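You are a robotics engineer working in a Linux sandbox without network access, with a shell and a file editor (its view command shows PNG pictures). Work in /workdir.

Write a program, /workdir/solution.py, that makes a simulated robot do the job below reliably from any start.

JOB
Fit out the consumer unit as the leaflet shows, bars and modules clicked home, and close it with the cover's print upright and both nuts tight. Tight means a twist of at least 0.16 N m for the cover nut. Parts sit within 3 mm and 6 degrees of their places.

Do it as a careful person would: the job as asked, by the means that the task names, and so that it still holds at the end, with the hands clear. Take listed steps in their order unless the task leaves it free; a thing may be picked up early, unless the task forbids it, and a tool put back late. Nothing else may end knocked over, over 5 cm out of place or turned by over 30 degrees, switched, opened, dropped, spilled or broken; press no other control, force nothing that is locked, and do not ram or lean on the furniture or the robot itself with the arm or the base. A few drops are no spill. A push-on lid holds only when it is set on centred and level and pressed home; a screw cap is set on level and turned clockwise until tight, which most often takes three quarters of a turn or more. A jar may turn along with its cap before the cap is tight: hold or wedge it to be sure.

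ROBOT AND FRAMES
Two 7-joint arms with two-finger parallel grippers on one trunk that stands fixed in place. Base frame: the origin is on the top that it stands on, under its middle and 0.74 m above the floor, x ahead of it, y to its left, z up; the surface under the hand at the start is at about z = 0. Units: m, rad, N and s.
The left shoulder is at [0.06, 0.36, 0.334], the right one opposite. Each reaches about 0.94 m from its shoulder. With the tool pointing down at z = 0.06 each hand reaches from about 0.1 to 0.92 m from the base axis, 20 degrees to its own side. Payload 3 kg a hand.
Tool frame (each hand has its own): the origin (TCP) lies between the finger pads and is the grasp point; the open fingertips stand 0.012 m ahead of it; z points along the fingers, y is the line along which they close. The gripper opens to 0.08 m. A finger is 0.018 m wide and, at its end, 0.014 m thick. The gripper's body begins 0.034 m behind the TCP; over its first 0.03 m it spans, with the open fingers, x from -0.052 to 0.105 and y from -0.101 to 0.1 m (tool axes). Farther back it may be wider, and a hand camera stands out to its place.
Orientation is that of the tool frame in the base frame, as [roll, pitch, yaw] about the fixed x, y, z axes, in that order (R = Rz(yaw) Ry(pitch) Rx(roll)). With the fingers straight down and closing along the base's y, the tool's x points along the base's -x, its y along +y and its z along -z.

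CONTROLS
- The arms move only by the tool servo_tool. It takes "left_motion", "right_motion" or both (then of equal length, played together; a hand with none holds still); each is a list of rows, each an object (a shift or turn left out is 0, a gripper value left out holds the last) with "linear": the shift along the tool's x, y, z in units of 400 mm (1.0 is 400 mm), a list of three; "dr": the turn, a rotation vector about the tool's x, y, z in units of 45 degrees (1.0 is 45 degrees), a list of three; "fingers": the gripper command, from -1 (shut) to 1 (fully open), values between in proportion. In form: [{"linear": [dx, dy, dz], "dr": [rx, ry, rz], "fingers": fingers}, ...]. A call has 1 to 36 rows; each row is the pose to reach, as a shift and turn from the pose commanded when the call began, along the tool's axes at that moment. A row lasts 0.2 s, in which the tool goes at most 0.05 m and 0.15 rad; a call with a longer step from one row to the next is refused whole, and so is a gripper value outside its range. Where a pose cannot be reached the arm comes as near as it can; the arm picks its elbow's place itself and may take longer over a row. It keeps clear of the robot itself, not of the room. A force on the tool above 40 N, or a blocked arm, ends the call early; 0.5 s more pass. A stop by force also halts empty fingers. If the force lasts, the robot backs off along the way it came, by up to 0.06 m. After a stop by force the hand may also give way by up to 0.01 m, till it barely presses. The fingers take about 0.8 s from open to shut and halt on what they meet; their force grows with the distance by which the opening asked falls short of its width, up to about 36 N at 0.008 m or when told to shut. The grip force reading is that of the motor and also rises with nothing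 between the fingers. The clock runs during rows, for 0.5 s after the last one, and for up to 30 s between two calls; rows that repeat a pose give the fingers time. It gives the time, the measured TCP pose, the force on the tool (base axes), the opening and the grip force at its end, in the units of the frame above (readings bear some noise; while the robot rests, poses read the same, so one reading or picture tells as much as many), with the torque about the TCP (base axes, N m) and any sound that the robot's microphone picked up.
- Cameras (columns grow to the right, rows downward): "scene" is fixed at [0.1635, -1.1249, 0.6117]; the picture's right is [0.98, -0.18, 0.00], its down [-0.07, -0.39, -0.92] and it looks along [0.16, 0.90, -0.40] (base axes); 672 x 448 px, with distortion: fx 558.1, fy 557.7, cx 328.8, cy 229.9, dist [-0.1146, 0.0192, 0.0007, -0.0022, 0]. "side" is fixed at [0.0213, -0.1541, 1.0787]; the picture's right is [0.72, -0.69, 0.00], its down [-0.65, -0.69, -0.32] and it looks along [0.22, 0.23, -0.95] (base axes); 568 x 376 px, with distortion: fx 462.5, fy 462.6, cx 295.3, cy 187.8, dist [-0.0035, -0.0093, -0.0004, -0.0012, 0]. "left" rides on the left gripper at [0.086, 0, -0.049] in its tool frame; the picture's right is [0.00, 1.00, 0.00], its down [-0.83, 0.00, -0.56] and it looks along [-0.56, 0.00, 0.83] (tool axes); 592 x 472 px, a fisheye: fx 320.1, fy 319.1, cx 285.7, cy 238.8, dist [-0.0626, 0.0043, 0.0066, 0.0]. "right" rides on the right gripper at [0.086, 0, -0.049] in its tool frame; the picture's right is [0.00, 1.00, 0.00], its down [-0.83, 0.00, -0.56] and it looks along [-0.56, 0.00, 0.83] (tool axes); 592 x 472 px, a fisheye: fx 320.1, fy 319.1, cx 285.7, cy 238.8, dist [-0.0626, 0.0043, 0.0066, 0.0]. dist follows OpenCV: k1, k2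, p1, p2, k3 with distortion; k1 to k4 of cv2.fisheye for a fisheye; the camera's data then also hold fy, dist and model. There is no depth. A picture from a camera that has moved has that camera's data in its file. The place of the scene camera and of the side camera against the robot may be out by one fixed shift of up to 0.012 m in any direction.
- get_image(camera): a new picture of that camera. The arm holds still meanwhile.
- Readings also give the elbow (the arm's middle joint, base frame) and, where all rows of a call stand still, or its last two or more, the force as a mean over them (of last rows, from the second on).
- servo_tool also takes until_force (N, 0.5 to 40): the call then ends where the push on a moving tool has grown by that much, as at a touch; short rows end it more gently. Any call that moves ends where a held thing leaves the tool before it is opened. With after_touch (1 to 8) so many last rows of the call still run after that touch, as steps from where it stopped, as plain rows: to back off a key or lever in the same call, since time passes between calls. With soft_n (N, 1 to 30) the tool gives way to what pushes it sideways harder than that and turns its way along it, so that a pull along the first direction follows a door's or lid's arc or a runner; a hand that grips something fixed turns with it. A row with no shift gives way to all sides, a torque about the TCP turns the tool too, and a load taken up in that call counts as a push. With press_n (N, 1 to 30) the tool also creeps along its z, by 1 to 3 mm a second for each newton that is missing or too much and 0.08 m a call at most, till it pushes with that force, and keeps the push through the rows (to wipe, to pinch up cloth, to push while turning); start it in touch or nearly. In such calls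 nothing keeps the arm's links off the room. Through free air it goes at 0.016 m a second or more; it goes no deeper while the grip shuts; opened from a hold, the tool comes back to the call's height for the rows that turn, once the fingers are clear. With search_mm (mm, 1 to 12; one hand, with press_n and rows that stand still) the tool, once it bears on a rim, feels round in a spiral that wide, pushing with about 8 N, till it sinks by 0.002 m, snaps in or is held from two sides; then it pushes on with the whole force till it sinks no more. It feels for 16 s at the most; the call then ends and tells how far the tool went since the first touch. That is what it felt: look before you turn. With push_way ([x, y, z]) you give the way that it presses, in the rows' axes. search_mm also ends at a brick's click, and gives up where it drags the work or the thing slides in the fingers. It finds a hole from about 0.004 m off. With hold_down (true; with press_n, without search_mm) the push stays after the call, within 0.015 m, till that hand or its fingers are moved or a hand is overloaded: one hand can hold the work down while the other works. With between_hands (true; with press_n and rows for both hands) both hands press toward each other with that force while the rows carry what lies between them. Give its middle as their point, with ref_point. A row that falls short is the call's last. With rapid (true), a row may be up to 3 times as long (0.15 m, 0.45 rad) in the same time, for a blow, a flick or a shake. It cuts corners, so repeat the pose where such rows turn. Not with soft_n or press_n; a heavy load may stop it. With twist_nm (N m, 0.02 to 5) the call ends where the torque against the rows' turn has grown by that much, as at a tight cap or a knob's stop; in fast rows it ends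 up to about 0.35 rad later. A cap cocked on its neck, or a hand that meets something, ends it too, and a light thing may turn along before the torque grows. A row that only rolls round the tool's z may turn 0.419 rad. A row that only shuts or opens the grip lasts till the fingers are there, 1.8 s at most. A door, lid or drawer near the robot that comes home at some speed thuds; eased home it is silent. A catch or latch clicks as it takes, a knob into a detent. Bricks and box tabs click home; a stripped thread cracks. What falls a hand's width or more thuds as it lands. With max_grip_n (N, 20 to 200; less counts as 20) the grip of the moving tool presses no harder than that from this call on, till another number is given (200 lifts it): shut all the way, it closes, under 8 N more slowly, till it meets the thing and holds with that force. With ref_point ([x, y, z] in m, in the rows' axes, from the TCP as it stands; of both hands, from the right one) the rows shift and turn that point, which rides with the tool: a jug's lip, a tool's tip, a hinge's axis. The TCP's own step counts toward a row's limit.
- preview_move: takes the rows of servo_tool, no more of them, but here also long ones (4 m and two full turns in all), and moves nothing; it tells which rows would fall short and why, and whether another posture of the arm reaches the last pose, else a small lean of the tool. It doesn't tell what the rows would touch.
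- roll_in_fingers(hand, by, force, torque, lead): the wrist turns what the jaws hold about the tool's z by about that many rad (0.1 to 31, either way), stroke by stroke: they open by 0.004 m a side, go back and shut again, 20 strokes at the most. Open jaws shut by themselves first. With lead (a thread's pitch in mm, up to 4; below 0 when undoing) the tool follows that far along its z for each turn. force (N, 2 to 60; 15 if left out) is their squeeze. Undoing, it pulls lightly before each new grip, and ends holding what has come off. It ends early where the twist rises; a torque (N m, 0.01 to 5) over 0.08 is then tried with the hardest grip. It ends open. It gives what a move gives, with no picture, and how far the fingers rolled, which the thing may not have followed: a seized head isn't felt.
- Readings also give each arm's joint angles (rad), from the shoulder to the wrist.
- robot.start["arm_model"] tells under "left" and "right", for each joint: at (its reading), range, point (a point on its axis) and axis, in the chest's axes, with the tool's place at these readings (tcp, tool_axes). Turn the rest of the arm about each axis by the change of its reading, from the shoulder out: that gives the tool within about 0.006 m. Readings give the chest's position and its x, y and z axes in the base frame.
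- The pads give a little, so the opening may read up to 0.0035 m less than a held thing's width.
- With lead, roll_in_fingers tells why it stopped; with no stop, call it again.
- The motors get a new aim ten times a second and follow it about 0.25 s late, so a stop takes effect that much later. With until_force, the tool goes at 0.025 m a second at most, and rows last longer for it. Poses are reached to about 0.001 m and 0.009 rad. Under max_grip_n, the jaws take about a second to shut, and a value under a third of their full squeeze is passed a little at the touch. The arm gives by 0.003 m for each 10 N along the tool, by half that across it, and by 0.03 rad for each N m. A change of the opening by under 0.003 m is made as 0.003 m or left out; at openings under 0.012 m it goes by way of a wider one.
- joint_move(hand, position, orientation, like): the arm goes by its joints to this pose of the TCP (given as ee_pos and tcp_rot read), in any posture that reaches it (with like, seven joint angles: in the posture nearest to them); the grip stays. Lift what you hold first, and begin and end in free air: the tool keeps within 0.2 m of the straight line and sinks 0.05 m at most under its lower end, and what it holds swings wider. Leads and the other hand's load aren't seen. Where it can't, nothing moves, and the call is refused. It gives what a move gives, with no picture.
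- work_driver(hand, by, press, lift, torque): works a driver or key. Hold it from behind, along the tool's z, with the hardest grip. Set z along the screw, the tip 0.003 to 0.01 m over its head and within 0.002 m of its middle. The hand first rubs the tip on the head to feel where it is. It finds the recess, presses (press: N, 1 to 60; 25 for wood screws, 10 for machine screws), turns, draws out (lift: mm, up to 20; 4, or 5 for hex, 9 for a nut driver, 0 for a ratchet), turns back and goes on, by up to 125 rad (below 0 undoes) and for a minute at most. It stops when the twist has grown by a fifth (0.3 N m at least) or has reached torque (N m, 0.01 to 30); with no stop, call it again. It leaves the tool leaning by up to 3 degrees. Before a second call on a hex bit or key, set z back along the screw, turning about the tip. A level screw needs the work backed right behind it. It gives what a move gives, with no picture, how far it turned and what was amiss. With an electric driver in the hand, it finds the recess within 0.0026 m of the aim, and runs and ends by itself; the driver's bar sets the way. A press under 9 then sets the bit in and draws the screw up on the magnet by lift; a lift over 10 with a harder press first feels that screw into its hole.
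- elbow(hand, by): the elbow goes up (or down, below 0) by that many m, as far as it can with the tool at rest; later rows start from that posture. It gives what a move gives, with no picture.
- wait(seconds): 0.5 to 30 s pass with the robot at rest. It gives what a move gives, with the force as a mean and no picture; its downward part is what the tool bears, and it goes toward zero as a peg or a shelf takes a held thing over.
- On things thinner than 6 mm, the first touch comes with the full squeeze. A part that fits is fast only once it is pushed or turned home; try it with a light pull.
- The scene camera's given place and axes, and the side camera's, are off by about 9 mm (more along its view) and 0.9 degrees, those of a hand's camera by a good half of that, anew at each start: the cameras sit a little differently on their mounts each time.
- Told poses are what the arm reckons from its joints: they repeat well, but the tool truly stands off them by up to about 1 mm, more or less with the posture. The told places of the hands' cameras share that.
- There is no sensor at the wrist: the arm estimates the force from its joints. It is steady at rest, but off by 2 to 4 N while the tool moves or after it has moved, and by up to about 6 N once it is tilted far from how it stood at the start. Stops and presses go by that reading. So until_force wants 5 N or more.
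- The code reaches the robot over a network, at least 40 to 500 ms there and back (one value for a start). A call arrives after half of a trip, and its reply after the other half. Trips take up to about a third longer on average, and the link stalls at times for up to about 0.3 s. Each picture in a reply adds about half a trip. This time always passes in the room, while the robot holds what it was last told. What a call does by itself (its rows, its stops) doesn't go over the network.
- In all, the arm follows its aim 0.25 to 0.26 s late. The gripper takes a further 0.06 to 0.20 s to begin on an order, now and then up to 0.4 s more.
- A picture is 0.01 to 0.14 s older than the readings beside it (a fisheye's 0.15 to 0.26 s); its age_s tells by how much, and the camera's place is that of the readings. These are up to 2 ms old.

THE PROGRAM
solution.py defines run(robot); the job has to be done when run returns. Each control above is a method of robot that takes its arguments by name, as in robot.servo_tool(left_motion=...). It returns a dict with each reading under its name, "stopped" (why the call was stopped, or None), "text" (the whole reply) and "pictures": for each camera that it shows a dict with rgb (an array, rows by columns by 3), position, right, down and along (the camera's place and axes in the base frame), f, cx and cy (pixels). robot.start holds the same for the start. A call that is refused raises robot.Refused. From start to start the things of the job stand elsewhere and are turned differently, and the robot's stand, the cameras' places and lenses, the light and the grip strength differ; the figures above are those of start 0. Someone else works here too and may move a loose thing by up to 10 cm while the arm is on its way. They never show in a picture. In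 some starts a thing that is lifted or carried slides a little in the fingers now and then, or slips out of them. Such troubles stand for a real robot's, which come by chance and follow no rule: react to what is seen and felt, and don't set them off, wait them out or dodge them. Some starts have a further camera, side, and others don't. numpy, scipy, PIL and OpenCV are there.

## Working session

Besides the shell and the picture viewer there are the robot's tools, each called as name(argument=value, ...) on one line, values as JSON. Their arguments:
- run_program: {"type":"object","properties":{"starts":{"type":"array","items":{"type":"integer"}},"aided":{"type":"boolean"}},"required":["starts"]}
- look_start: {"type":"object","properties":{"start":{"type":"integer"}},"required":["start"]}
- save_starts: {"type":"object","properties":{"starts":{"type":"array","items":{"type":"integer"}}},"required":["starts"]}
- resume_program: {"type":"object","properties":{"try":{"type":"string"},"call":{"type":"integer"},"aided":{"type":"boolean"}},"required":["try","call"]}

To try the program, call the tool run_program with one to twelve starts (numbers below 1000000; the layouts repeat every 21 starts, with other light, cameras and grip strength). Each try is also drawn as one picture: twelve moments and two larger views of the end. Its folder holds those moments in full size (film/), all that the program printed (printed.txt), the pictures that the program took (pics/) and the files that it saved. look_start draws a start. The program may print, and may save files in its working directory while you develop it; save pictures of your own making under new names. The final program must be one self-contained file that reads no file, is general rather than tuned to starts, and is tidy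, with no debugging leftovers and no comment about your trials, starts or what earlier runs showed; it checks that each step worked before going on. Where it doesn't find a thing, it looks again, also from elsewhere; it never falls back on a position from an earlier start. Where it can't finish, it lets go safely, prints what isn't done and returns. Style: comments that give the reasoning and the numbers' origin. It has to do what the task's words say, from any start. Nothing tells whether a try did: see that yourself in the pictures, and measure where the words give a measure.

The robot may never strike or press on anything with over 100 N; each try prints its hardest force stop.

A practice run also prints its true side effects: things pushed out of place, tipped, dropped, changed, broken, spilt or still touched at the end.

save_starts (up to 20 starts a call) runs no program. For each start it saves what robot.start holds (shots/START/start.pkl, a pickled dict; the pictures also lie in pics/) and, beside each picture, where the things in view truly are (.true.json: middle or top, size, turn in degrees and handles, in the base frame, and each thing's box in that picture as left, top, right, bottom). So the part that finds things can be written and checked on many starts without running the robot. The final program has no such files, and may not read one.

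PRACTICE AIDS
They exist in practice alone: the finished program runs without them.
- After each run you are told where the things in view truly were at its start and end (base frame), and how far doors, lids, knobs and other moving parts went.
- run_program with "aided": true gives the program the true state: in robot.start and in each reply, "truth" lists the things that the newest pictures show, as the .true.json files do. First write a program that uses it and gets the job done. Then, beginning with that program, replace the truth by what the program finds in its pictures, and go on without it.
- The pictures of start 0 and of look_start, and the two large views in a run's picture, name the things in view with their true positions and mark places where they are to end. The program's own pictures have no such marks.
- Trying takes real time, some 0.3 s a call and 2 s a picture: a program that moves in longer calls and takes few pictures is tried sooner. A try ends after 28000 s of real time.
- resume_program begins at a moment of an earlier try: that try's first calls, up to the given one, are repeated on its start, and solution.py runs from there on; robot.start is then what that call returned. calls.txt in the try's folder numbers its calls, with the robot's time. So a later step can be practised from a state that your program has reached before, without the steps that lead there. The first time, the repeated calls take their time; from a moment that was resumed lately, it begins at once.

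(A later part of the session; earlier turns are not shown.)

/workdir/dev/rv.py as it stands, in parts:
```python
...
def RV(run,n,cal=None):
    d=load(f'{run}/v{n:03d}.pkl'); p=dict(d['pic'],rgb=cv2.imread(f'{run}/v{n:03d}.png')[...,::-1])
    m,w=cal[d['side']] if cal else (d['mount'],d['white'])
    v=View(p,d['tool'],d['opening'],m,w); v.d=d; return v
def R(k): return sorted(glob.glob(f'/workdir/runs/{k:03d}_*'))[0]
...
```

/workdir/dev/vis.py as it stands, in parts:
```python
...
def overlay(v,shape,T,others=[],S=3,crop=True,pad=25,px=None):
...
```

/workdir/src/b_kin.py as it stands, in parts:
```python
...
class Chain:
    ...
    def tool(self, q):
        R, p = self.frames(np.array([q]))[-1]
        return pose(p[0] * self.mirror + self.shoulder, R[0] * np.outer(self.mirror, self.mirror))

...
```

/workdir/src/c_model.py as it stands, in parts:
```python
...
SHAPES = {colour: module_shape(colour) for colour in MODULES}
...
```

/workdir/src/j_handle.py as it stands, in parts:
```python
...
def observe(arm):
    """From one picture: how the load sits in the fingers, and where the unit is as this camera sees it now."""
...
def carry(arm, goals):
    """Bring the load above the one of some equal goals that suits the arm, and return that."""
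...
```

```bash
cd /workdir && cat src/e_find.py src/g_cell.py src/h_survey.py
```

```text
# ---------------------------------------------------------------- finding things anywhere on the table

SPOT = 2.5 * MM
TONE_SPREAD = np.array([0.18, 0.1, 0.13], np.float32)  # how far a tone strays between lights and cameras


def pattern(shape, rest):
    """A shape from above, as groups of points of one height and paint, and a ring of free air (paint None)."""
    corners = shape.wire(rest)[:, :3]
    low, high = corners.min(axis=0) - 6 * MM, corners.max(axis=0) + 6 * MM
    x, y = np.meshgrid(np.arange(low[0], high[0], MM), np.arange(low[1], high[1], MM))
    tops = np.c_[x.ravel(), y.ravel(), np.ones(x.size)]
    depth, paint, _ = shape.cast(apply(inv(rest), tops), np.tile(-rest[2, :3], (x.size, 1)))
    inside = np.isfinite(depth)
    level = np.round((1 - np.where(inside, depth, 1)) / (3 * MM))
    groups = {(z, p): inside & (level == z) & (paint == p) for z, p in set(zip(level[inside], paint[inside]))}
    apart = cv2.distanceTransform((~inside).reshape(x.shape).astype(np.uint8), cv2.DIST_L2, 3).ravel()
    groups[round(0.6 * level.max()), None] = (apart > 2.5) & (apart < 6)
    cores = {key: cv2.erode(g.reshape(x.shape).astype(np.uint8), np.ones((2, 2))).ravel() > 0 for key, g in groups.items()}
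    return [(z * 3 * MM, p, tops[core, :2][::core.sum() // 1500 + 1]) for (z, p), core in cores.items() if core.sum() >= 12]


class Plan:
    """Views merged on level planes: how much each spot at some height looks like a paint, or like free air."""

    def __init__(self, views, low, high):
        self.views, self.maps = views, {}
        self.spots = np.dstack(np.meshgrid(*(np.arange(a, b, SPOT) for a, b in zip(low, high))))

    def level(self, z):
        return np.dstack([self.spots, np.full(self.spots.shape[:2], z)])

    def map(self, z, paint):
        if (z, paint) not in self.maps:
            points, wood = self.level(z), tone(np.array(PAINT['wood']))
            wanted = wood if paint is None else tone(COLOURS[paint])
            spread = TONE_SPREAD + 0.2 * np.abs(wanted - wood)  # blur mixes in the surroundings
            total, weights, most = np.zeros((3,) + points.shape[:2])
            for view in self.views:
                pixels = view.project(points)
                clear = sample(view.clear, pixels) * (view.eye[2] > z + 0.02)
                like = clear / (1 + (((sample(view.tones, pixels) - wanted) / spread) ** 2).sum(axis=-1) / 6) ** 3
                # Near and steep views are the sharpest and the least hidden.
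                weight = (view.eye[2] - z) ** 4 / ((points - view.eye) ** 2).sum(axis=-1) ** 4
                total, weights, most = total + like * weight, weights + clear * weight, np.maximum(most, like)
            # Air is free if any view sees the table through it.
            self.maps[z, paint] = (most if paint is None else total / (weights + 1e-3)).astype(np.float32)
        return self.maps[z, paint]

    def outside(self, solids):
        points = self.level(0.005).reshape(-1, 3)
        inside = [(np.abs(apply(inv(T), points)) < half).all(axis=1) for T, half in solids]
        return ~np.any(inside, axis=0).reshape(self.spots.shape[:2])

    def candidates(self, shape, rest, taken):
        """Places outside the boxes `taken` for a shape that rests so, best first: (score from 0 to 1, pose)."""
        groups, yaws = pattern(shape, rest), np.arange(0, 360, 5) * DEG
        # A small mark tells as much about a thing's kind as a large plain face.
        weights = np.array([min(len(points), 200) ** 0.5 for *_, points in groups])
        reach = int(max(np.linalg.norm(points, axis=1).max() for *_, points in groups) / SPOT) + 1
        bins = (np.arange(-reach, reach + 2) - 0.5) * SPOT
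        scores = np.zeros(yaws.shape + self.spots.shape[:2], np.float32)
        for score, R in zip(scores, turn(2, yaws)[:, :2, :2]):
            for (z, paint, points), weight in zip(groups, weights / weights.sum()):
                kernel = np.histogram2d(*(R @ points.T)[::-1], bins)[0]
                score += weight * np.log(cv2.filter2D(self.map(z, paint), -1, kernel / kernel.sum()) + 0.05)
        scores = np.exp(scores) * self.outside(taken)
        while scores.max() > 0:
            k, row, column = np.unravel_index(scores.argmax(), scores.shape)
            yield scores[k, row, column], flat(*self.spots[row, column], yaws[k]) @ rest
            alike = np.abs(wrap(yaws - yaws[k])) < 150 * DEG  # turned end for end, it is another candidate
            scores[alike, max(row - 7, 0):row + 8, max(column - 7, 0):column + 8] = 0


# ---------------------------------------------------------------- the work place

class Thing:
    def __init__(self, kind, T):
        self.kind, self.shape, self.T, self.seated = kind, SHAPES[kind], T, False


class Cell:
    """The robot and what it knows of the things before it."""

    def __init__(self, robot):
        self.robot, self.stopped, self.heard = robot, None, ''
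        self.arms = self.left, self.right = Arm(self, 'left'), Arm(self, 'right')
        self.unit, self.table, self.things = None, None, []

    def call(self, control, **arguments):
        try:
            reply = getattr(self.robot, control)(**arguments)
        except self.robot.Refused as refusal:
            raise Trouble(f'{control} was refused: {refusal}')
        for arm in self.arms:
            arm.note(reply)
        self.stopped = reply['stopped']
        self.heard += str(reply.get('heard') or '')
        return reply

    def note_table(self):
        """The table is convex, so it lies under everything between the things and the arms that stand on it."""
        feet = [shape.wire(T)[:, :2] for shape, T in self.scene()] + [arm.chain.shoulder[None, :2] for arm in self.arms]
        self.table = cv2.convexHull(np.concatenate(feet).astype(np.float32))

    def furniture(self):
        """Table, wall, the mast between the arms, and the leaflet's stand, which leans back behind the unit."""
        fixed = [solid(WORLD, -300, 900, -900, 900, -100, 0), solid(WORLD, 820, 900, -900, 900, 0, 1500),
                 solid(WORLD, -200, 85, -55, 55, 0, 150), solid(WORLD, -400, 20, -45, 45, 0, 1500)]
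        y, half = (0, 340) if self.unit is None else (self.unit[1, 3], 220)
        return fixed + [solid(pose((0.53, y, 0), turn(1, 34 * DEG)), 0, 200, -half, half, -30, 345)]

    def keep_out(self):
        """What a travelling arm stays clear of: the furniture, the loose things' height, the unit with its cover."""
        solids = self.furniture() + [solid(WORLD, -300, 900, -900, 900, -100, 75)]
        return solids if self.unit is None else solids + [solid(self.unit, -150, 150, -95, 95, 0, 102)]

    def scene(self, without=None):
        """What the pictures should show, as (shape, pose)."""
        things = [(t.shape, t.T) for t in self.things if t is not without]
        return things if self.unit is None or without == 'unit' else things + [(SHAPES['unit'], self.unit)]

    def solids(self, without=None):
        return self.furniture() + [s for shape, T in self.scene(without) for s in shape.solids(T)]


# ---------------------------------------------------------------- looking round

CAMERA, GAZE = np.array([0.086, 0, -0.049]), np.array([-0.56, 0, 0.83])  # in the tool frame, as the robot's data give them
AREA = (0.08, -0.70), (0.68, 0.70)  # the part of the table that the hands can work on
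# Camera places for the left arm (mirrored for the right): each spot of AREA is seen from at least three.
LOOKOUTS = [(0.40, 0.10), (0.22, 0.08), (0.25, 0.27), (0.42, 0.30), (0.44, 0.50), (0.24, 0.50)]


def viewpoint(target, distance, yaw, lean):
    R = downward(yaw, lean)
    return pose(np.asarray(target) - R @ (CAMERA + distance * GAZE), R)


def look_from(arm, poses):
    """A view from the first of some poses that the arm can get to."""
    for T in poses:
        if arm.ranked(T, arm.burden()):
            arm.travel_to(T)
            return arm.look()
    raise Trouble(f'the {arm.side} arm cannot get to a place to look from')


def look_down(arm, x, y, height=0.33):
    """With the camera's side toward the arm's own base and leaning by 34 degrees, the camera looks straight down."""
    inward = np.arctan2(arm.chain.shoulder[1] - y, arm.chain.shoulder[0] - x)
    return look_from(arm, (viewpoint((x, y, height + dz), 0, inward + swing * DEG, lean * DEG)
                           for dz in (0, 0.06) for lean in (30, 15, 45) for swing in (0, 45, -45)))


def find_unit(cell):
    """The strip and the pockets make the unit unmistakable. The least blue part of a view is wood: a first white."""
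    for arm, x, y in ((cell.left, 0.34, 0.05), (cell.left, 0.34, 0.3), (cell.right, 0.34, -0.05), (cell.right, 0.34, -0.3)):
        arm.take_over()
        view = look_down(arm, x, y, 0.38)
        colours = view.rgb[view.clear > 0]
        blueness = colours[:, 2] / (colours[:, 0] + 1)
        arm.white = np.median(colours[blueness < np.percentile(blueness, 40)], axis=0) / PAINT['wood']
        view.correct(arm.mount, arm.white)
        T = next(Plan([view], (0.1, y - 0.35), (0.62, y + 0.35)).candidates(SHAPES['unit'], WORLD, cell.furniture()[2:4]))[1]
        T, support = fit([view], SHAPES['unit'], T, [], (0.008, 0.008, 0.008, 0.01, 0.01, 0.05), (7, 5, 3, 2))
        if support > 0.6:
            return flat(*T[:2, 3], yaw_of(T))
    raise Trouble('the consumer unit is nowhere to be seen')


def floor_colour(view, unit):
    """The colour of the case's floor, in the free lanes on both sides of the rail."""
    points = np.array([(x, y, 15) for x in range(-110, 111, 5) for y in (-40, -35, -30, 30, 35, 40)]) * MM
    pixels = view.project(apply(unit, points))[None]
    return np.median(sample(view.rgb, pixels)[sample(view.clear, pixels) > 0], axis=0)


def calibrate(arm):
    """Find how the camera sits on the hand: the unit must come out level and in one place from every side."""
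    cell, shape = arm.cell, SHAPES['unit']
    middle, yaw = apply(cell.unit, (0, 0, 0.02)), yaw_of(cell.unit)
    views = [look_from(arm, (viewpoint(middle, distance + far, yaw + (side + swing) * DEG, lean * DEG)
                             for far in (0, 0.04, 0.08) for swing in (0, 20, -20)))
             for side, distance, lean in ((0, 0.21, 0), (-45, 0.27, 30), (-90, 0.21, 5), (-135, 0.27, 30), (180, 0.21, 0))]
    for needed, span in ((2, 18), (3, 6), (4, 3)):
        steps = np.arange(-span, span + 1, 3)
        arm.white = np.median([floor_colour(view, cell.unit) for view in views], axis=0)
        sights = []
        for view in views:
            view.correct(arm.mount, arm.white)
            T = scan([view], shape, cell.unit, [], grid(steps, steps, steps[::2], yaw=(-1, 1)), 4)
            T, support = fit([view], shape, T, [], [0.006] * 3 + [0.02] * 3, (7, 5, 3, 2, 1.5))
            if support > 0.7:
                sights.append((view.told, inv(view.T) @ T))
        if len(sights) < needed:
            raise Trouble(f'the {arm.side} camera does not see the unit well enough')

        def misses(v):
            # The arm's poses are good to about 0.5 mm and 0.004 rad; the mount is off by about 6 mm and 0.01 rad.
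            off = [untwist(inv(cell.unit @ flat(*v[6:])) @ told @ twist(v[:6]) @ seen) for told, seen in sights]
            return np.r_[(np.array(off) / ([0.0005] * 3 + [0.004] * 3)).ravel(), v[:6] / ([0.006] * 3 + [0.01] * 3)]

        v = least_squares(misses, np.zeros(9), loss='soft_l1', x_scale=0.001).x
        arm.mount, cell.unit = twist(v[:6]), cell.unit @ flat(*v[6:])
    return views


def sweep(arm, shift=0.0):
    return [look_down(arm, x + shift, (y + shift) * np.sign(arm.chain.shoulder[1])) for x, y in LOOKOUTS]


WANTED = ['cover', 'neutral', 'earth'] + [colour for colour, _ in ROW] + ['comb', 'inlet', 'inlet', 'nut', 'nut']
ON_TABLE = (0.004, 0.004, 0.0007, 0.004, 0.004, 0.1)  # how far a thing that stands on the table may be off


def best_views(views, T, count=3):
    """The nearest views that show a place."""
    shown = [v for v in views if sample(v.clear, v.project(T[None, None, :3, 3]))[0, 0] > 0.5]
    return sorted(shown, key=lambda v: np.linalg.norm(v.eye - T[:3, 3]))[:count]


def refine(views, shape, T, others, span=4.5):
    """The exact pose of a thing on the table near T, and the share of its edges that the views have there."""
    frame, steps = pose(T[:3, 3]), np.arange(-span, span + 0.1, 1.5)
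    T = scan(views, shape, T, others, grid(steps, steps, yaw=range(-9, 10, 3)), 2.5, frame)
    return fit(views, shape, T, others, ON_TABLE, (3, 2, 1.5), pose(T[:3, 3]))


def take_stock(cell, views, area=AREA):
    """Add to the known things those that are still missing and that the views show."""
    plan = Plan(views, *area)
    for kind in dict.fromkeys(WANTED):
        missing = WANTED.count(kind) - sum(t.kind == kind for t in cell.things)
        shape, found = SHAPES[kind], []
        rest = pose((0, 0, 0.005)) if kind == 'comb' else WORLD
        taken = cell.furniture()[1:] + [s.bounds(T) for s, T in cell.scene()]
        for score, T in itertools.islice(plan.candidates(shape, rest, taken), 25 if missing else 0):
            chosen = apart(found)[:missing]
            if score < 0.4 or (len(chosen) == missing and score < 0.88 * min(f[1] for f in chosen)):
                break
            T, support = refine(best_views(views, T), shape, T, cell.scene())
            if support > (0.35 if kind == 'nut' else 0.55):
                found.append((score * support, score, T))
        cell.things += [Thing(kind, T) for *_, T in apart(found)[:missing]]


def apart(found):
    """Of findings (merit, ..., pose) for one place, only the best."""
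    kept = []
    for finding in sorted(found, key=lambda f: -f[0]):
        if all(np.linalg.norm(finding[-1][:2, 3] - other[-1][:2, 3]) > 0.018 for other in kept):
            kept.append(finding)
    return kept
```

```bash
cd /workdir && cat src/i_grasp.py src/j_handle.py
```

```text
# ---------------------------------------------------------------- choosing a grasp

RELEASE = 5 * MM  # how much wider than a thing the jaws open to let go of it in a tight place


class Grasp:
    """The tool's pose in a thing's frame, the thing's width there and the opening to come with (mm)."""

    def __init__(self, cost, point, yaw, lean, width, opening, seats=True, skew=0):
        self.cost, self.seats = cost, seats  # seats: the thing may go home in this grasp, if there is room for the hand
        self.G = pose(np.array(point) * MM, downward((yaw + skew) * DEG, lean * DEG))
        self.held = inv(pose(self.G[:3, 3], downward(yaw * DEG, lean * DEG)))  # jaws that close askew turn it into line
        self.width, self.opening = width * MM, opening * MM


def grasps(kind):
    """Ways to hold a thing, the plainest first. The odd ones serve only to move it out of a corner."""
    found = []
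    for yaw, lean in itertools.product((0, 180), (0, 15, -15, 30, -30, 45, -45, 60, -60)):
        cost = 0.6 * abs(lean)
        aside = np.sin(lean * DEG) * (1 if yaw else -1)  # how far the hand leans over to the thing's right
        drop = 12 * np.cos(lean * DEG) + 9 * abs(aside)  # the fingers' lowest corner below the TCP
        if kind in MODULES:
            # By the nose, 3 mm above the shoulders, with the fingers clear of the neighbour on the left.
            wide = kind in ('red', 'yellow')
            x = 3 * (not wide) + 7 * aside
            found.append(Grasp(cost, (x, 0, SHOULDER + 3 + drop), yaw, lean, 45, 58, -0.1 < aside < 0.6))
            if abs(lean) > 40:
                found.append(Grasp(cost + 5, (np.sign(aside) * (8 + 9 * wide), 0, SHOULDER + 2 + drop), yaw, lean, 45, 58, False))
            width = 35.6 if wide else 17.6
            found += [Grasp(40 + cost + 0.3 * abs(y), (0, y, z), yaw + 90, lean, width, width + 12, False)
                      for y, z in ((0, 58), (15, 58), (-15, 58), (30, 38), (-30, 38))]
        elif kind in ('neutral', 'earth'):
            for skew, x in itertools.product((0, 15, -15, 30, -30, 45, -45, 55, -55), (0, 15, -15, 30, -30)):
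                opening = (20 * np.sin(abs(skew) * DEG) + 14) / np.cos(skew * DEG) + 12  # room for the bar's slant
                effort, plain = cost + abs(skew) + 0.8 * abs(x), skew == x == 0 and abs(lean) <= 30
                found.append(Grasp(effort, (x, 0, 6 + drop), yaw, lean, 14, opening, plain, skew))
                if abs(lean) <= 15 and abs(skew) <= 30:  # by the brass, where the hand must stay high
                    found.append(Grasp(effort + 12, (x, 0, 16 + drop), yaw, lean, 8, opening, plain, skew))
        elif kind == 'inlet':
            for skew in (0, 25, -25):
                found += [Grasp(cost + abs(skew), (0, 0, 12 + drop), yaw, lean, 13.6, 28 + 0.5 * abs(skew),
                                skew == 0 and abs(lean) <= 30, skew),
                          Grasp(cost + 15 + 1.5 * abs(skew), (0, 0, 12 + drop), yaw + 90, lean, 30.4, 46, False, 0.6 * skew)]
        elif kind == 'comb' and abs(lean) <= 15:
            found.append(Grasp(cost, (0, 0, 15 + drop), yaw, lean, 8, 24, lean == 0))
        elif kind == 'cover' and abs(lean) <= 30:
            found += [Grasp(cost, (0, y, COVER_TOP + 2.5 + drop), yaw, lean, 12, 30) for y in (-60, 60)]
        elif kind == 'nut' and abs(lean) <= 30:
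            found += [Grasp(cost, (0, 0, 7 + drop), yaw + swing, lean, 19, 34, lean == 0) for swing in range(0, 180, 30)]
    return sorted(found, key=lambda g: g.cost)


def hand_gap(poses, opening, solids):
    poses = np.array(poses)
    return box_gap(carry_balls(poses[:, :3, :3], poses[:, :3, 3], balls(HAND_BALLS + finger_balls(opening))), solids)


def access(arm, T, opening, solids, load, margin=0.002, straight=False):
    """The best way down to the tool pose T and up again: (cost, posture above, pose above), or None.

    `load` are points of what the hand brings or takes, in the tool frame. A `straight` way is upright.
    """
    if hand_gap([T], opening, solids) < margin:
        return None
    fingers = balls(finger_balls(opening))
    outward = (T[:3, 3] - arm.chain.shoulder) * [1, 1, 0]
    ways = [UP] if straight else [UP, UP - 0.7 * T[:3, 2], UP + 0.6 * outward / np.linalg.norm(outward)]
    options, tried = arm.ranked(T, fingers, low=True), []
    for cost, start in options:
        if len(tried) > 3 or any(np.abs(start - q).max() < 0.3 for q in tried):
            continue
        tried.append(start)
        for way in ways:
            q = start
            for rise in np.arange(0.015, 0.25, 0.015):
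                above = moved(T, way / way[2] * rise)
                q = arm.chain.follow(q, above)
                if (arm.spare(q[None], fingers, low=True)[0] < 0 or hand_gap([above], opening, solids) < margin
                        or box_gap(carry_balls(above[None, :3, :3], above[None, :3, 3], load), solids)[0] < -0.001):
                    break
                if rise > 0.055 and arm.spare(q[None], np.r_[fingers, load])[0] > 0.002:
                    return cost + 5 * (way is not UP), q, above
    return None


class Choice:
    """An arm and a grasp for a thing, with the way to it."""

    def __init__(self, cost, arm, grasp, way):
        self.cost, self.arm, self.grasp, self.posture, self.above = cost, arm, grasp, way[1], way[2]


def twins(kind, T):
    """The poses in which a thing looks and works the same."""
    count = {'nut': 12, 'neutral': 2, 'earth': 2, 'inlet': 2, 'comb': 2}.get(kind, 1)
    return [T @ flat(0, 0, 2 * np.pi * i / count) for i in range(count)]


def delivery(arm, thing, held, width, goals, margin=-0.0005):
    """The best way to bring a held thing down to one of some goals: (cost, posture above, pose above, goal), or None."""
    solids, load = arm.cell.solids(without=thing), thing.shape.wire(held)
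    ways = []
    for goal in goals:
        way = access(arm, goal @ inv(held), width, solids, np.zeros((1, 4)), margin, straight=True)
        if way and hand_gap([goal @ inv(held)], width + RELEASE, solids) > margin:
            q, above = way[1:]
            for _ in range(10):
                if arm.spare(q[None], np.r_[balls(finger_balls(width)), load])[0] > 0.002:
                    ways.append((way[0], q, above, goal))
                    break
                above = raised(above, 0.015)
                q = arm.chain.follow(q, above)
    return min(ways, key=lambda w: w[0], default=None)


def choose(cell, thing, T, goal=None, barred=(), limit=np.inf):
    """The best grasp on a thing at T; with a goal, one in which it can also go home there."""
    solids, best = cell.solids(without=thing), None
    for index, grasp in enumerate(grasps(thing.kind)):
        if grasp.cost > (best.cost if best else limit) - 8:
            break
        for arm in cell.arms:
            if (arm.side, index) in barred or (goal is not None and not grasp.seats):
                continue
            way = access(arm, T @ grasp.G, grasp.opening, solids, thing.shape.wire(grasp.held))
            home = way and (goal is None and (0,) or delivery(arm, thing, grasp.held, grasp.width, twins(thing.kind, goal)))
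            if home:
                cost = grasp.cost + way[0] + home[0] + 20 * np.linalg.norm(T[:2, 3] - arm.chain.shoulder[:2])
                if cost < (best.cost if best else limit):
                    best = Choice(cost, arm, grasp, way)
                    best.key = arm.side, index
    return best


# ---------------------------------------------------------------- taking, carrying and putting down

TOUCH = 8  # N: twice the error of the force reading while the arm moves


class Lost(Trouble):
    """A thing is not where it was thought to be."""


def sight(arm, thing):
    """Measure a thing on the table afresh from where the arm stands."""
    cell = arm.cell
    T, support = refine([arm.look()], thing.shape, thing.T, cell.scene(without=thing), span=6)
    print(f'   sight {thing.kind} {support:.2f}', (untwist(inv(thing.T) @ T) * 1000).round(1))
    if support < (0.3 if thing.kind == 'nut' else 0.5):
        raise Lost(f'the {thing.kind} is no longer in its place')
    thing.T = T


def check_load(arm):
    if arm.opening < arm.width - 5 * MM:
        raise Lost(f'the {arm.load.kind} has slipped out of the fingers')


def pick(choice, thing):
    arm, grasp = choice.arm, choice.grasp
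    arm.take_over()
    arm.travel(choice.posture)
    if arm.opening < 0.055:
        arm.grip(0.06)
    before = thing.T
    sight(arm, thing)
    T = thing.T @ grasp.G
    way = choice.above[:3, 3] - (before @ grasp.G)[:3, 3]
    above, near = moved(T, way), moved(T, way / way[2] * 0.04)
    if hand_gap([T, near], grasp.opening, arm.cell.solids(without=thing)).min() < 0.0005 or not arm.reaches([above, near, T]):
        raise Trouble(f'the {arm.side} hand cannot get down to the {thing.kind} that way')
    blocked = arm.go(above, opening=grasp.opening) or arm.go(near, step=0.015) or arm.go(T, step=0.005, until_force=TOUCH)
    if not blocked:
        arm.grip(SHUT)
    if blocked or not -4 * MM < arm.opening - grasp.width < 2.5 * MM:
        arm.grip(grasp.opening)
        arm.go(above)
        raise Lost(f'the fingers did not close on the {thing.kind} as they should')
    arm.load, arm.held, arm.width = thing, grasp.held, arm.opening
    arm.go(above, step=0.015)
    check_load(arm)


def observe(arm):
    """From one picture: how the load sits in the fingers, and where the unit is as this camera sees it now."""
    cell, thing, view = arm.cell, arm.load, arm.look()
    check_load(arm)
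    others = cell.scene(without=thing)
    # Flat pads leave a thing free only to shift between them and to turn about their common axis.
    T = scan([view], thing.shape, arm.tool @ arm.held, others,
             grid(x=np.arange(-6, 6.1), z=np.arange(-6, 6.1), pitch=range(-9, 10, 3)), 3, arm.tool)
    T, support = fit([view], thing.shape, T, others, (0.004, 0.0007, 0.004, 0.02, 0.1, 0.02), (5, 3, 2, 1.5), arm.tool)
    print(f'   held {thing.kind} {support:.2f}', (untwist(inv(arm.tool) @ T @ inv(arm.held)) * 1000).round(1))
    if support < 0.4:
        raise Trouble(f'the {thing.kind} does not sit in the fingers as it should')
    arm.held, thing.T = inv(arm.tool) @ T, T
    unit, support = fit([view], SHAPES['unit'], cell.unit, cell.scene(without='unit'), [0.0015] * 3 + [0.004] * 3, (4, 3, 2, 1.5))
    print(f'   unit {support:.2f}', (untwist(inv(cell.unit) @ unit) * 1000).round(1))
    return unit if support > 0.6 else cell.unit


def carry(arm, goals):
    """Bring the load above the one of some equal goals that suits the arm, and return that."""
    way = delivery(arm, arm.load, arm.held, arm.width, goals, margin=-0.002)
    if way is None:
        raise Trouble(f'the {arm.side} arm cannot bring the {arm.load.kind} there in this grasp')
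    arm.travel(way[1])
    check_load(arm)
    return way[3]


def let_go(arm, opening):
    """Take the weight off, open, and rise till the hand is above everything."""
    arm.go(arm.tool)
    arm.load.T = arm.tool @ arm.held
    arm.grip(opening)
    arm.load = None
    withdraw(arm)


def withdraw(arm):
    T, q = arm.aim, arm.q
    for _ in range(12):
        T = raised(T, 0.015)
        q = arm.chain.follow(q, T)
        if box_gap(arm.chain.body(q[None], arm.burden())[-1], arm.cell.keep_out())[0] > ROOM_GAP + 0.003:
            break
    arm.go(T, step=0.015)


def put_down(arm, spot):
    thing = arm.load
    carry(arm, [spot])
    observe(arm)
    T = spot @ inv(arm.held)
    arm.go(raised(T, 0.012), step=0.015)
    arm.go(raised(T, -0.002), step=0.002, until_force=TOUCH - 2)
    check_load(arm)
    let_go(arm, arm.width + 12 * MM)
    thing.T = spot


def free_spot(cell, thing, choice, goal):
    """A clear place on the table to which this grasp can bring a thing, and from which it can go on to its goal."""
    solids, grasp = cell.solids(without=thing), choice.grasp
    plain, outline = grasps(thing.kind)[0], thing.shape.wire(WORLD)[::3]
    spots = []
    for x, y in itertools.product(np.arange(0.15, 0.5, 0.025), np.arange(-0.5, 0.5, 0.025)):
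        inside = cv2.pointPolygonTest(cell.table, (float(x), float(y)), True)
        near = [s for s in solids if np.linalg.norm(s[0][:2, 3] - (x, y)) < np.linalg.norm(s[1]) + 0.2]
        if inside < np.linalg.norm(outline[:, :2], axis=1).max() or box_gap(balls([(x / MM, y / MM, 10, 18)]), near[1:]) < 0:
            continue
        poses = np.array([flat(x, y, yaw_of(cell.unit) + yaw) for yaw in np.arange(-180, 180, 30) * DEG])
        room = box_gap(carry_balls(poses[:, :3, :3], poses[:, :3, 3], outline), near[1:])
        fits = ((room > 0.014) & (hand_gap(poses @ inv(grasp.held), grasp.width + 12 * MM, near) > 0.002)
                & (hand_gap(poses @ plain.G, plain.opening, near) > 0.002))
        from_bases = min(np.linalg.norm(arm.chain.shoulder[:2] - (x, y)) for arm in cell.arms)
        # Best are roomy places away from the arms' bases that need a short trip and little turning.
        spots += [(min(r, 0.04) + 0.3 * min(from_bases, 0.28) - 0.03 * np.linalg.norm(thing.T[:2, 3] - (x, y))
                   - 0.008 * abs(wrap(yaw_of(T) - yaw_of(thing.T))), T) for r, T in zip(room[fits], poses[fits])]
    usable = list(itertools.islice((T for _, T in sorted(spots, key=lambda s: -s[0])[:500]
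                                    if delivery(choice.arm, thing, grasp.held, grasp.width + 7 * MM, [T], margin=0.002)), 12))
    # Failing a place from which it can go straight on, one will do from which it is easier to take than now.
    for target, limit in ((goal, 35), (goal, 65), (None, min(50, choice.cost - 10))):
        for T in usable:
            if goal is None or choose(cell, thing, T, target, limit=limit):
                return T
    return None


def fetch(cell, kind, goal):
    """Take a thing of this kind so that it can go to `goal`; if none can be taken so, move one to a better place."""
    barred = set()
    for _ in range(8):
        things = [t for t in cell.things if t.kind == kind and not t.seated]
        for target, limit in ((goal, 65), (None, np.inf)):
            choices = [(choose(cell, t, t.T, target, barred, limit), t) for t in things]
            choice, thing = min(choices, key=lambda c: c[0].cost if c[0] else np.inf)
            if choice:
                break
        else:
            raise Trouble(f'no hand can get at the {kind}')
        spot = None if target is not None else free_spot(cell, thing, choice, goal)
        print(f' choice {choice.key} cost {choice.cost:.0f} q {choice.posture.round(2)}', _fmt(thing.T @ choice.grasp.G), spot is not None and _fmt(spot))
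        try:
            if target is None and spot is None:
                raise Trouble(f'there is no room to put the {kind} down')
            pick(choice, thing)
        except Lost:
            raise
        except Trouble as trouble:
            print(trouble)
            barred.add(choice.key)
            continue
        if target is not None:
            return choice.arm
        put_down(choice.arm, spot)
        barred.clear()
    raise Trouble(f'the {kind} could not be taken')


# ---------------------------------------------------------------- clicking things home

def press(arm):
    """Push down from a touch until it clicks. The arm gives 3 mm for each 10 N, and stops by itself at 40 N."""
    start, arm.cell.heard = arm.tool, ''
    for depth in (3, 5, 7, 8.5, 9.7, 10.7):
        stopped = arm.go(raised(start, -depth * MM), step=0.002)
        if stopped or arm.cell.heard or arm.force[2] > 34:
            break
    return bool(arm.cell.heard)


def seat(arm, place, entry, lead=(0, 0)):
    """Click the load home at `place` in the unit. It meets its guides `entry` above that, and comes in from `lead`."""
    cell, thing = arm.cell, arm.load
    place = inv(cell.unit) @ carry(arm, twins(thing.kind, cell.unit @ place))
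    lead = pose((*lead, 0))
    arm.go(raised(observe(arm) @ lead @ place, entry + 0.02) @ inv(arm.held), step=0.015)
    arm.go(raised(arm.aim, -0.015), step=0.005, until_force=TOUCH)
    unit = observe(arm)
    T = unit @ place @ inv(arm.held)
    arm.go(raised(T, entry + 0.002), step=0.003)
    arm.go(raised(T, -0.001), step=0.0015, until_force=TOUCH)
    print('   touch', (untwist(inv(unit @ place) @ arm.tool @ arm.held) * 1000).round(1))
    clicked = press(arm)
    print('   pressed', clicked, (untwist(inv(unit @ place) @ arm.tool @ arm.held) * 1000).round(1))
    let_go(arm, arm.width + RELEASE + 1 * MM)
    thing.T, thing.seated = cell.unit @ place, True
    view = arm.look()
    unit, s0 = fit([view], SHAPES['unit'], cell.unit, cell.scene(without='unit'), [0.0015] * 3 + [0.004] * 3, (4, 3, 2, 1.5))
    T, support = fit([view], thing.shape, unit @ place, cell.scene(without=thing), [0.002] * 3 + [0.03] * 3, (4, 3, 2, 1.5))
    print(f'   after {s0:.2f} {support:.2f}', (untwist(inv(unit @ place) @ T) * 1000).round(1))


def at(x, y, z):
    return pose(np.array([x, y, z]) * MM)


STEPS = ([('neutral', at(-POCKET_X, POCKET_Y, POCKET_SEAT), 0.003, (0, 0)), ('earth', at(POCKET_X, POCKET_Y, POCKET_SEAT), 0.003, (0, 0))]
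         + [('inlet', at(s * NOTCH_X, WALL_Y, NOTCH_SEAT), 0.024, (0, 0)) for s in (-1, 1)]
         + [(colour, at(x, 0, RAIL_SEAT), 0.0055, (0.003, 0)) for colour, x in ROW])


def survey(cell):
    cell.unit = find_unit(cell)
    views = []
    for arm in cell.arms:
        arm.take_over()
        calibrate(arm)
        views += sweep(arm)
    take_stock(cell, views)
    cell.note_table()
```

```bash
cd /workdir && cat dev/hook.py dev/mk.sh dev/m2.py dev/vis.py dev/rv.py dev/t16.py; ls runs/012_start0 | head -80; tail -30 runs/012_start0/printed.txt
```

```text
# ================================================================ development aids
import pickle, time, base64, zlib
np.set_printoptions(precision=4, suppress=True, linewidth=200)
_N = {'call': 0, 'view': 0, 'clock': 0}
_look, _call = Arm.look, Cell.call
def _fmt(T): return f'{(T[:3,3]*1000).round(1)} yaw {yaw_of(T)/DEG:.1f} tilt {np.arccos(min(1,abs(T[2,2])))/DEG:.1f}'
def call(self, control, **a):
    r = _call(self, control, **a); _N['call'] += 1; _N['clock'] = r['clock']
    side = a.get('hand') or ('left' if 'left_motion' in a else 'right' if 'right_motion' in a else None)
    if side and (VERBOSE or r['stopped'] or r.get('heard')):
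        arm = getattr(self, side)
        print(f"   [{r['clock']:.0f}s] {control} {side[0]} {_fmt(arm.tool)} F {arm.force.round(1)} M {arm.torque.round(2)} w {arm.opening*1000:.1f}", r.get('heard') or '', r['stopped'] or '')
    return r
def look(self):
    self.cell.call('wait', seconds=0.5)
    p = self.cell.robot.get_image(camera=self.side)['pictures'][self.side]
    v = View(p, self.tool, self.opening, self.mount, self.white); v.n = _N['view']; _N['view'] += 1
    q = {k: x for k, x in p.items() if k != 'rgb'}
    cv2.imwrite(f'v{v.n:03d}.png', p['rgb'][..., ::-1])
    c = self.cell
    pickle.dump(dict(pic=q, tool=self.tool, opening=self.opening, mount=self.mount, white=self.white, side=self.side, unit=c.unit, q=self.q,
                     things=[(t.kind, t.T, t.seated) for t in c.things], load=self.load and (self.load.kind, self.held)), open(f'v{v.n:03d}.pkl', 'wb'))
    if VERBOSE: print(f'   view {v.n} {self.side}')
    return v
Arm.look, Cell.call = look, call
VERBOSE = False
class Counted:
    def __init__(self, robot): self._r = robot; self.start = robot.start; self.Refused = robot.Refused; self.n = 0
    def __getattr__(self, k):
        f = getattr(self._r, k)
        def g(**a):
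            self.n += 1
            return f(**a)
        return g
def checkpoint(cell, name):
    st = dict(n=cell.robot.n, unit=cell.unit, table=cell.table, things=[{k: v for k, v in vars(t).items() if k != 'shape'} for t in cell.things], view=_N['view'],
              start={k: v for k, v in cell.robot.start.items() if k not in ('pictures', 'truth', 'text')},
              arms={a.side: dict({k: v for k, v in vars(a).items() if k not in ('cell', 'chain', 'load')}, load=None if a.load is None else cell.things.index(a.load)) for a in cell.arms})
    pickle.dump(st, open(f'ck_{name}.pkl', 'wb')); print(f'== checkpoint {name} after call {cell.robot.n} clock {_N["clock"]:.0f} cpu {time.process_time():.0f}')
def begin(robot):
    robot = Counted(robot)
    if not STATE: return Cell(robot)
    st = pickle.loads(zlib.decompress(base64.b64decode(STATE))); robot.start = st['start']; robot.n = st['n']; _N['view'] = st['view']
    cell = Cell(robot); cell.unit, cell.table = st['unit'], st['table']
    for d in st['things']:
        t = Thing(d['kind'], d['T']); vars(t).update(d); cell.things.append(t)
    for a in cell.arms:
        vars(a).update(st['arms'][a.side]); a.load = None if a.load is None else cell.things[a.load]
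    return cell
STATE = ''
#!/bin/bash
# mk.sh main.py [checkpoint.pkl]
cd /workdir; cat src/[a-y]_*.py dev/hook.py "$1" > solution.py
if [ -n "$2" ]; then python3 -c "
import sys,base64,zlib,pickle
b=open('$2','rb').read(); print('resume at call',pickle.loads(b)['n'],file=sys.stderr); print('STATE =',repr(base64.b64encode(zlib.compress(b)).decode()))" >> solution.py; fi
python3 -m py_compile solution.py
FIRST, LAST = 0, 6
def run(robot):
    global VERBOSE
    cell = begin(robot)
    if not STATE:
        survey(cell); checkpoint(cell, 'survey')
    VERBOSE = True
    for i, (kind, place, entry, lead) in list(enumerate(STEPS))[FIRST:LAST]:
        print('STEP', i, kind)
        arm = fetch(cell, kind, cell.unit @ place)
        seat(arm, place, entry, lead)
        checkpoint(cell, i)
import sys,pickle,glob,time; sys.path.insert(0,'/workdir/dev')
import os
for f in sorted(glob.glob('/workdir/src/[a-y]_*.py')): exec(compile(open(f).read(),f,'exec'))
from sheet import sheet
np.set_printoptions(precision=4,suppress=True,linewidth=200)
def load(f): return pickle.load(open(f,'rb'))
def overlay(v,shape,T,others=[],S=3,crop=True,pad=25,px=None):
    e=Edges(v,shape,T,others); off,tr=e.offsets(T,2) if len(e.points) else ([],[])
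    uv=v.project(apply(T,e.points)) if len(e.points) else v.project(T[None,:3,3])
    lo=np.maximum(uv.min(0)-pad,0).astype(int) if crop else np.zeros(2,int); hi=np.minimum(uv.max(0)+pad,[592,472]).astype(int) if crop else np.array([592,472])
    if px: S=px/max(hi-lo)
    im=cv2.resize(v.rgb[lo[1]:hi[1],lo[0]:hi[0],::-1].astype(np.uint8),None,fx=S,fy=S,interpolation=cv2.INTER_CUBIC)
    for p,o,t in zip(uv,off,tr):
        c=(0,255,0) if t>0.3 and abs(o)<0.6 else (0,200,255) if t>0.3 else (255,0,255)
        cv2.circle(im,tuple((((p-lo+0.5)*S-0.5)*16).astype(int)),20,c,-1,cv2.LINE_AA,4)
    return im
def render(v,scene,k=2):
    u,w=np.meshgrid(np.arange(0,592,k),np.arange(0,472,k)); px=np.c_[u.ravel(),w.ravel()].astype(float)
    d,p,c=trace(scene+[v.hand,(TABLE,np.eye(4))],v.eye,v.rays(px))
    return p.reshape(u.shape),c.reshape(u.shape+(3,)),v.image[::k,::k]
NAMES={'inlet':'inlet','comb':'comb','cover':'cover','neutral':'neutral','earth':'earth','stair':'orange'}
def kind_of(n):
    for k,v in NAMES.items():
        if k in n: return v
    return n.split()[0]
def truth_parts(L): return [(kind_of(t['name']),flat(*t['centre'][:2],t['yaw']*DEG,0.005 if 'comb' in t['name'] else 0)) for t in L]
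exec(open("/workdir/dev/vis.py").read())
def RV(run,n,cal=None):
    d=load(f'{run}/v{n:03d}.pkl'); p=dict(d['pic'],rgb=cv2.imread(f'{run}/v{n:03d}.png')[...,::-1])
    m,w=cal[d['side']] if cal else (d['mount'],d['white'])
    v=View(p,d['tool'],d['opening'],m,w); v.d=d; return v
def R(k): return sorted(glob.glob(f'/workdir/runs/{k:03d}_*'))[0]
class FakeRobot:
    start=load('/workdir/shots/0/start.pkl')
def fake_cell(unit):
    c=Cell(FakeRobot()); c.unit=unit; return c
LAY=load('/workdir/dev/lay.pkl')
SURV={0:'runs/010_start0',**{s:f'runs/011_start{s}' for s in (1,3,4,5,6,7,8,9,10,12,17)}}
def survey_views(s):
    cal=load(SURV[s]+'/cal.pkl'); return cal['unit'],[RV(SURV[s],n,cal) for n in list(range(6,12))+list(range(17,23))]
exec(open("dev/rv.py").read())
STEPS=[('neutral',(-60,62,25)),('earth',(60,62,25)),('inlet',(-60,-88.5,21)),('inlet',(60,-88.5,21))]+[(k,(x,0,22)) for k,x in ROW]
for s in map(int,sys.argv[1:]):
    L=LAY[s]; uy=[t for t in L if 'comb' in t['name']][0]['centre'][1]+0.27; U=flat(0.36,uy,-np.pi/2)
    c=fake_cell(U); c.things=[Thing(k,T) for k,T in truth_parts(L)]; line=[]; t0=time.time()
    for k,p in STEPS:
        goal=U@pose(np.array(p)*MM); ts=[t for t in c.things if t.kind==k and not t.seated]
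        if not ts: continue
        res=[(choose(c,t,t.T,goal),t) for t in ts]; tag=''
        if not any(r[0] for r in res): res=[(choose(c,t,t.T),t) for t in ts]; tag='*'
        ch,t=min(res,key=lambda r:r[0].cost if r[0] else 1e9)
        d=np.hypot(t.T[0,3]-0.06,abs(t.T[1,3])-0.36)
        line.append(f'{k[:3]}{tag}:'+(f'{ch.arm.side[0]}{ch.cost:.0f}/{ch.grasp.cost:.0f}' if ch else f'NONE({d:.3f})'))
        t.T=goal; t.seated=True
    print(s,' '.join(line),round(time.time()-t0),'s',flush=True)
calls.txt
ck_survey.pkl
film
film.png
pics
printed.txt
solution.py
v000.pkl
v000.png
v001.pkl
v001.png
v002.pkl
v002.png
v003.pkl
v003.png
v004.pkl
v004.png
v005.pkl
v005.png
v006.pkl
v006.png
v007.pkl
v007.png
v008.pkl
v008.png
v009.pkl
v009.png
v010.pkl
v010.png
v011.pkl
v011.png
v012.pkl
v012.png
v013.pkl
v013.png
v014.pkl
v014.png
v015.pkl
v015.png
v016.pkl
v016.png
v017.pkl
v017.png
v018.pkl
v018.png
v019.pkl
v019.png
v020.pkl
v020.png
v021.pkl
v021.png
v022.pkl
v022.png
v023.pkl
v023.png
v024.pkl
v024.png
v025.pkl
v025.png
   sight neutral 0.64 [ 0.6 -0.7  0.  -0.   0.  -4.1]
the left hand cannot get down to the neutral that way
 choice ('left', 568) cost 93 q [ 1.23 -0.14 -0.    2.97 -0.3   1.08 -0.13] [154.9 252.3  20.9] yaw 87.9 tilt 45.0 [150. 250.   0.] yaw -60.1 tilt 0.0
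   [189s] joint_move l [153.6 223.  111.1] yaw 87.9 tilt 45.0 F [ 1.   0.8 -1. ] M [-0.15  0.12  0.  ] w 80.0  
   view 24 left
   sight neutral 1.00 [ 0.1  1.6  0.1 -0.  -0.   1.5]
   [192s] servo_tool l [155.1 221.9 111. ] yaw 87.9 tilt 45.0 F [ 0.5  0.9 -1. ] M [-0.16  0.11 -0.02] w 40.0  
   [194s] servo_tool l [155.  238.9  61.2] yaw 87.9 tilt 45.0 F [ 1.8 -1.5  0. ] M [-0.02  0.13  0.14] w 40.0  
   [197s] servo_tool l [155.9 251.9  21.3] yaw 87.9 tilt 45.0 F [ 1.4 -0.3 -0.6] M [-0.16  0.17 -0.04] w 40.0  
   [198s] servo_tool l [155.8 251.8  21.5] yaw 87.9 tilt 44.9 F [ 1.  -0.3  0.8] M [-0.19  0.21 -0.05] w 13.3  
   [200s] servo_tool l [155.2 222.3 111.4] yaw 88.0 tilt 45.0 F [ 1.2 -0.9 -2.6] M [-0.08  0.24 -0.06] w 13.3  
   [202s] joint_move l [159.4 237.7 171.3] yaw 119.9 tilt 44.8 F [ 8.4  0.6 -3.8] M [ 0.16  0.17 -0.45] w 13.9  
   view 25 left
   held neutral 0.20 [ -1.5  -0.1   4.8   0.8 144.6  -0.5]
Traceback (most recent call last):
  File "solution.py", line 1368, in run
    arm = fetch(cell, kind, cell.unit @ place)
  File "solution.py", line 1250, in fetch
    put_down(choice.arm, spot)
    ~~~~~~~~^^^^^^^^^^^^^^^^^^
  File "solution.py", line 1187, in put_down
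    observe(arm)
    ~~~~~~~^^^^^
  File "solution.py", line 1148, in observe
    raise Trouble(f'the {thing.kind} does not sit in the fingers as it should')
<run_path>.Trouble: the neutral does not sit in the fingers as it should
```

```bash
cd /workdir && cat > dev/t20.py <<'E'
exec(open("dev/rv.py").read())
v=RV(R(12),25); k,held=v.d['load']
im=overlay(v,SHAPES[k],v.tool@held,crop=False,S=1.5)
v2=RV(R(12),24); im2=overlay(v2,SHAPES[k],[T for kk,T,s in v.d['things'] if kk==k][0],crop=False,S=1.5)
cv2.imwrite('view/a.png',np.hstack([im2,im]))
E
python3 dev/t20.py
```

```text
(no output)
```

View /workdir/view/a.png

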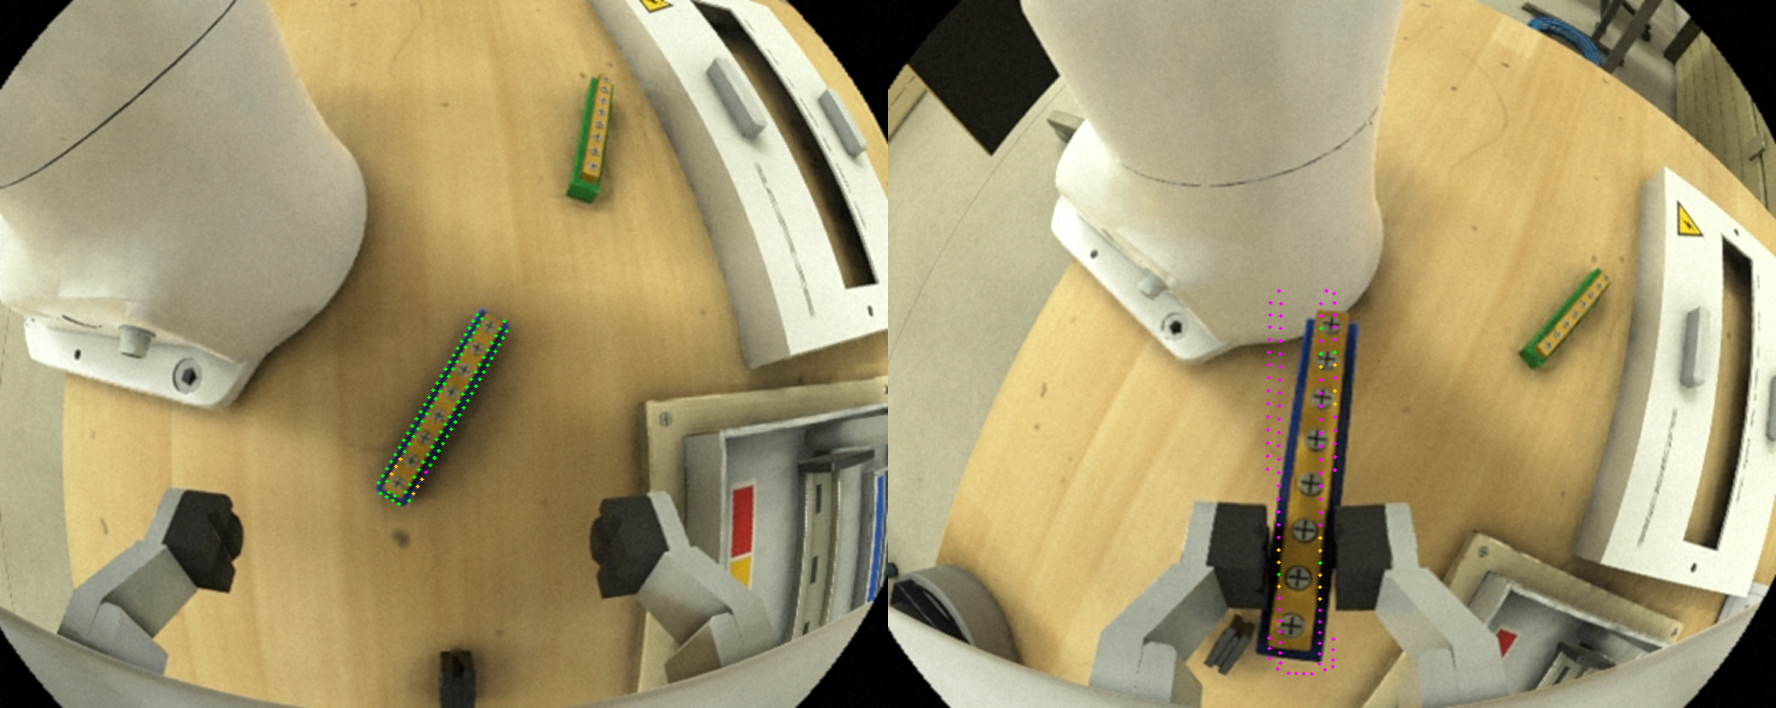

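View /workdir/start0/pics/000_side.png

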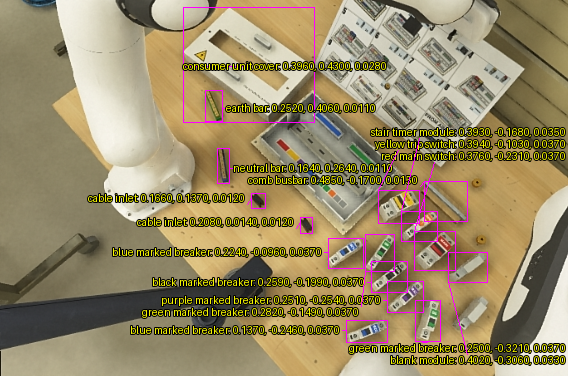

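```bash
cd /workdir && python3 - <<'E'
s=open('src/j_handle.py').read()
s=s.replace("""    carry(arm, [spot])
    observe(arm)
""","""    carry(arm, [spot])
""")
open('src/j_handle.py','w').write(s)
E
sed -i 's/^FIRST, LAST = .*/FIRST, LAST = 0, 5/' dev/m2.py; dev/mk.sh dev/m2.py runs/012_start0/ck_survey.pkl
```

```text
resume at call 72
```

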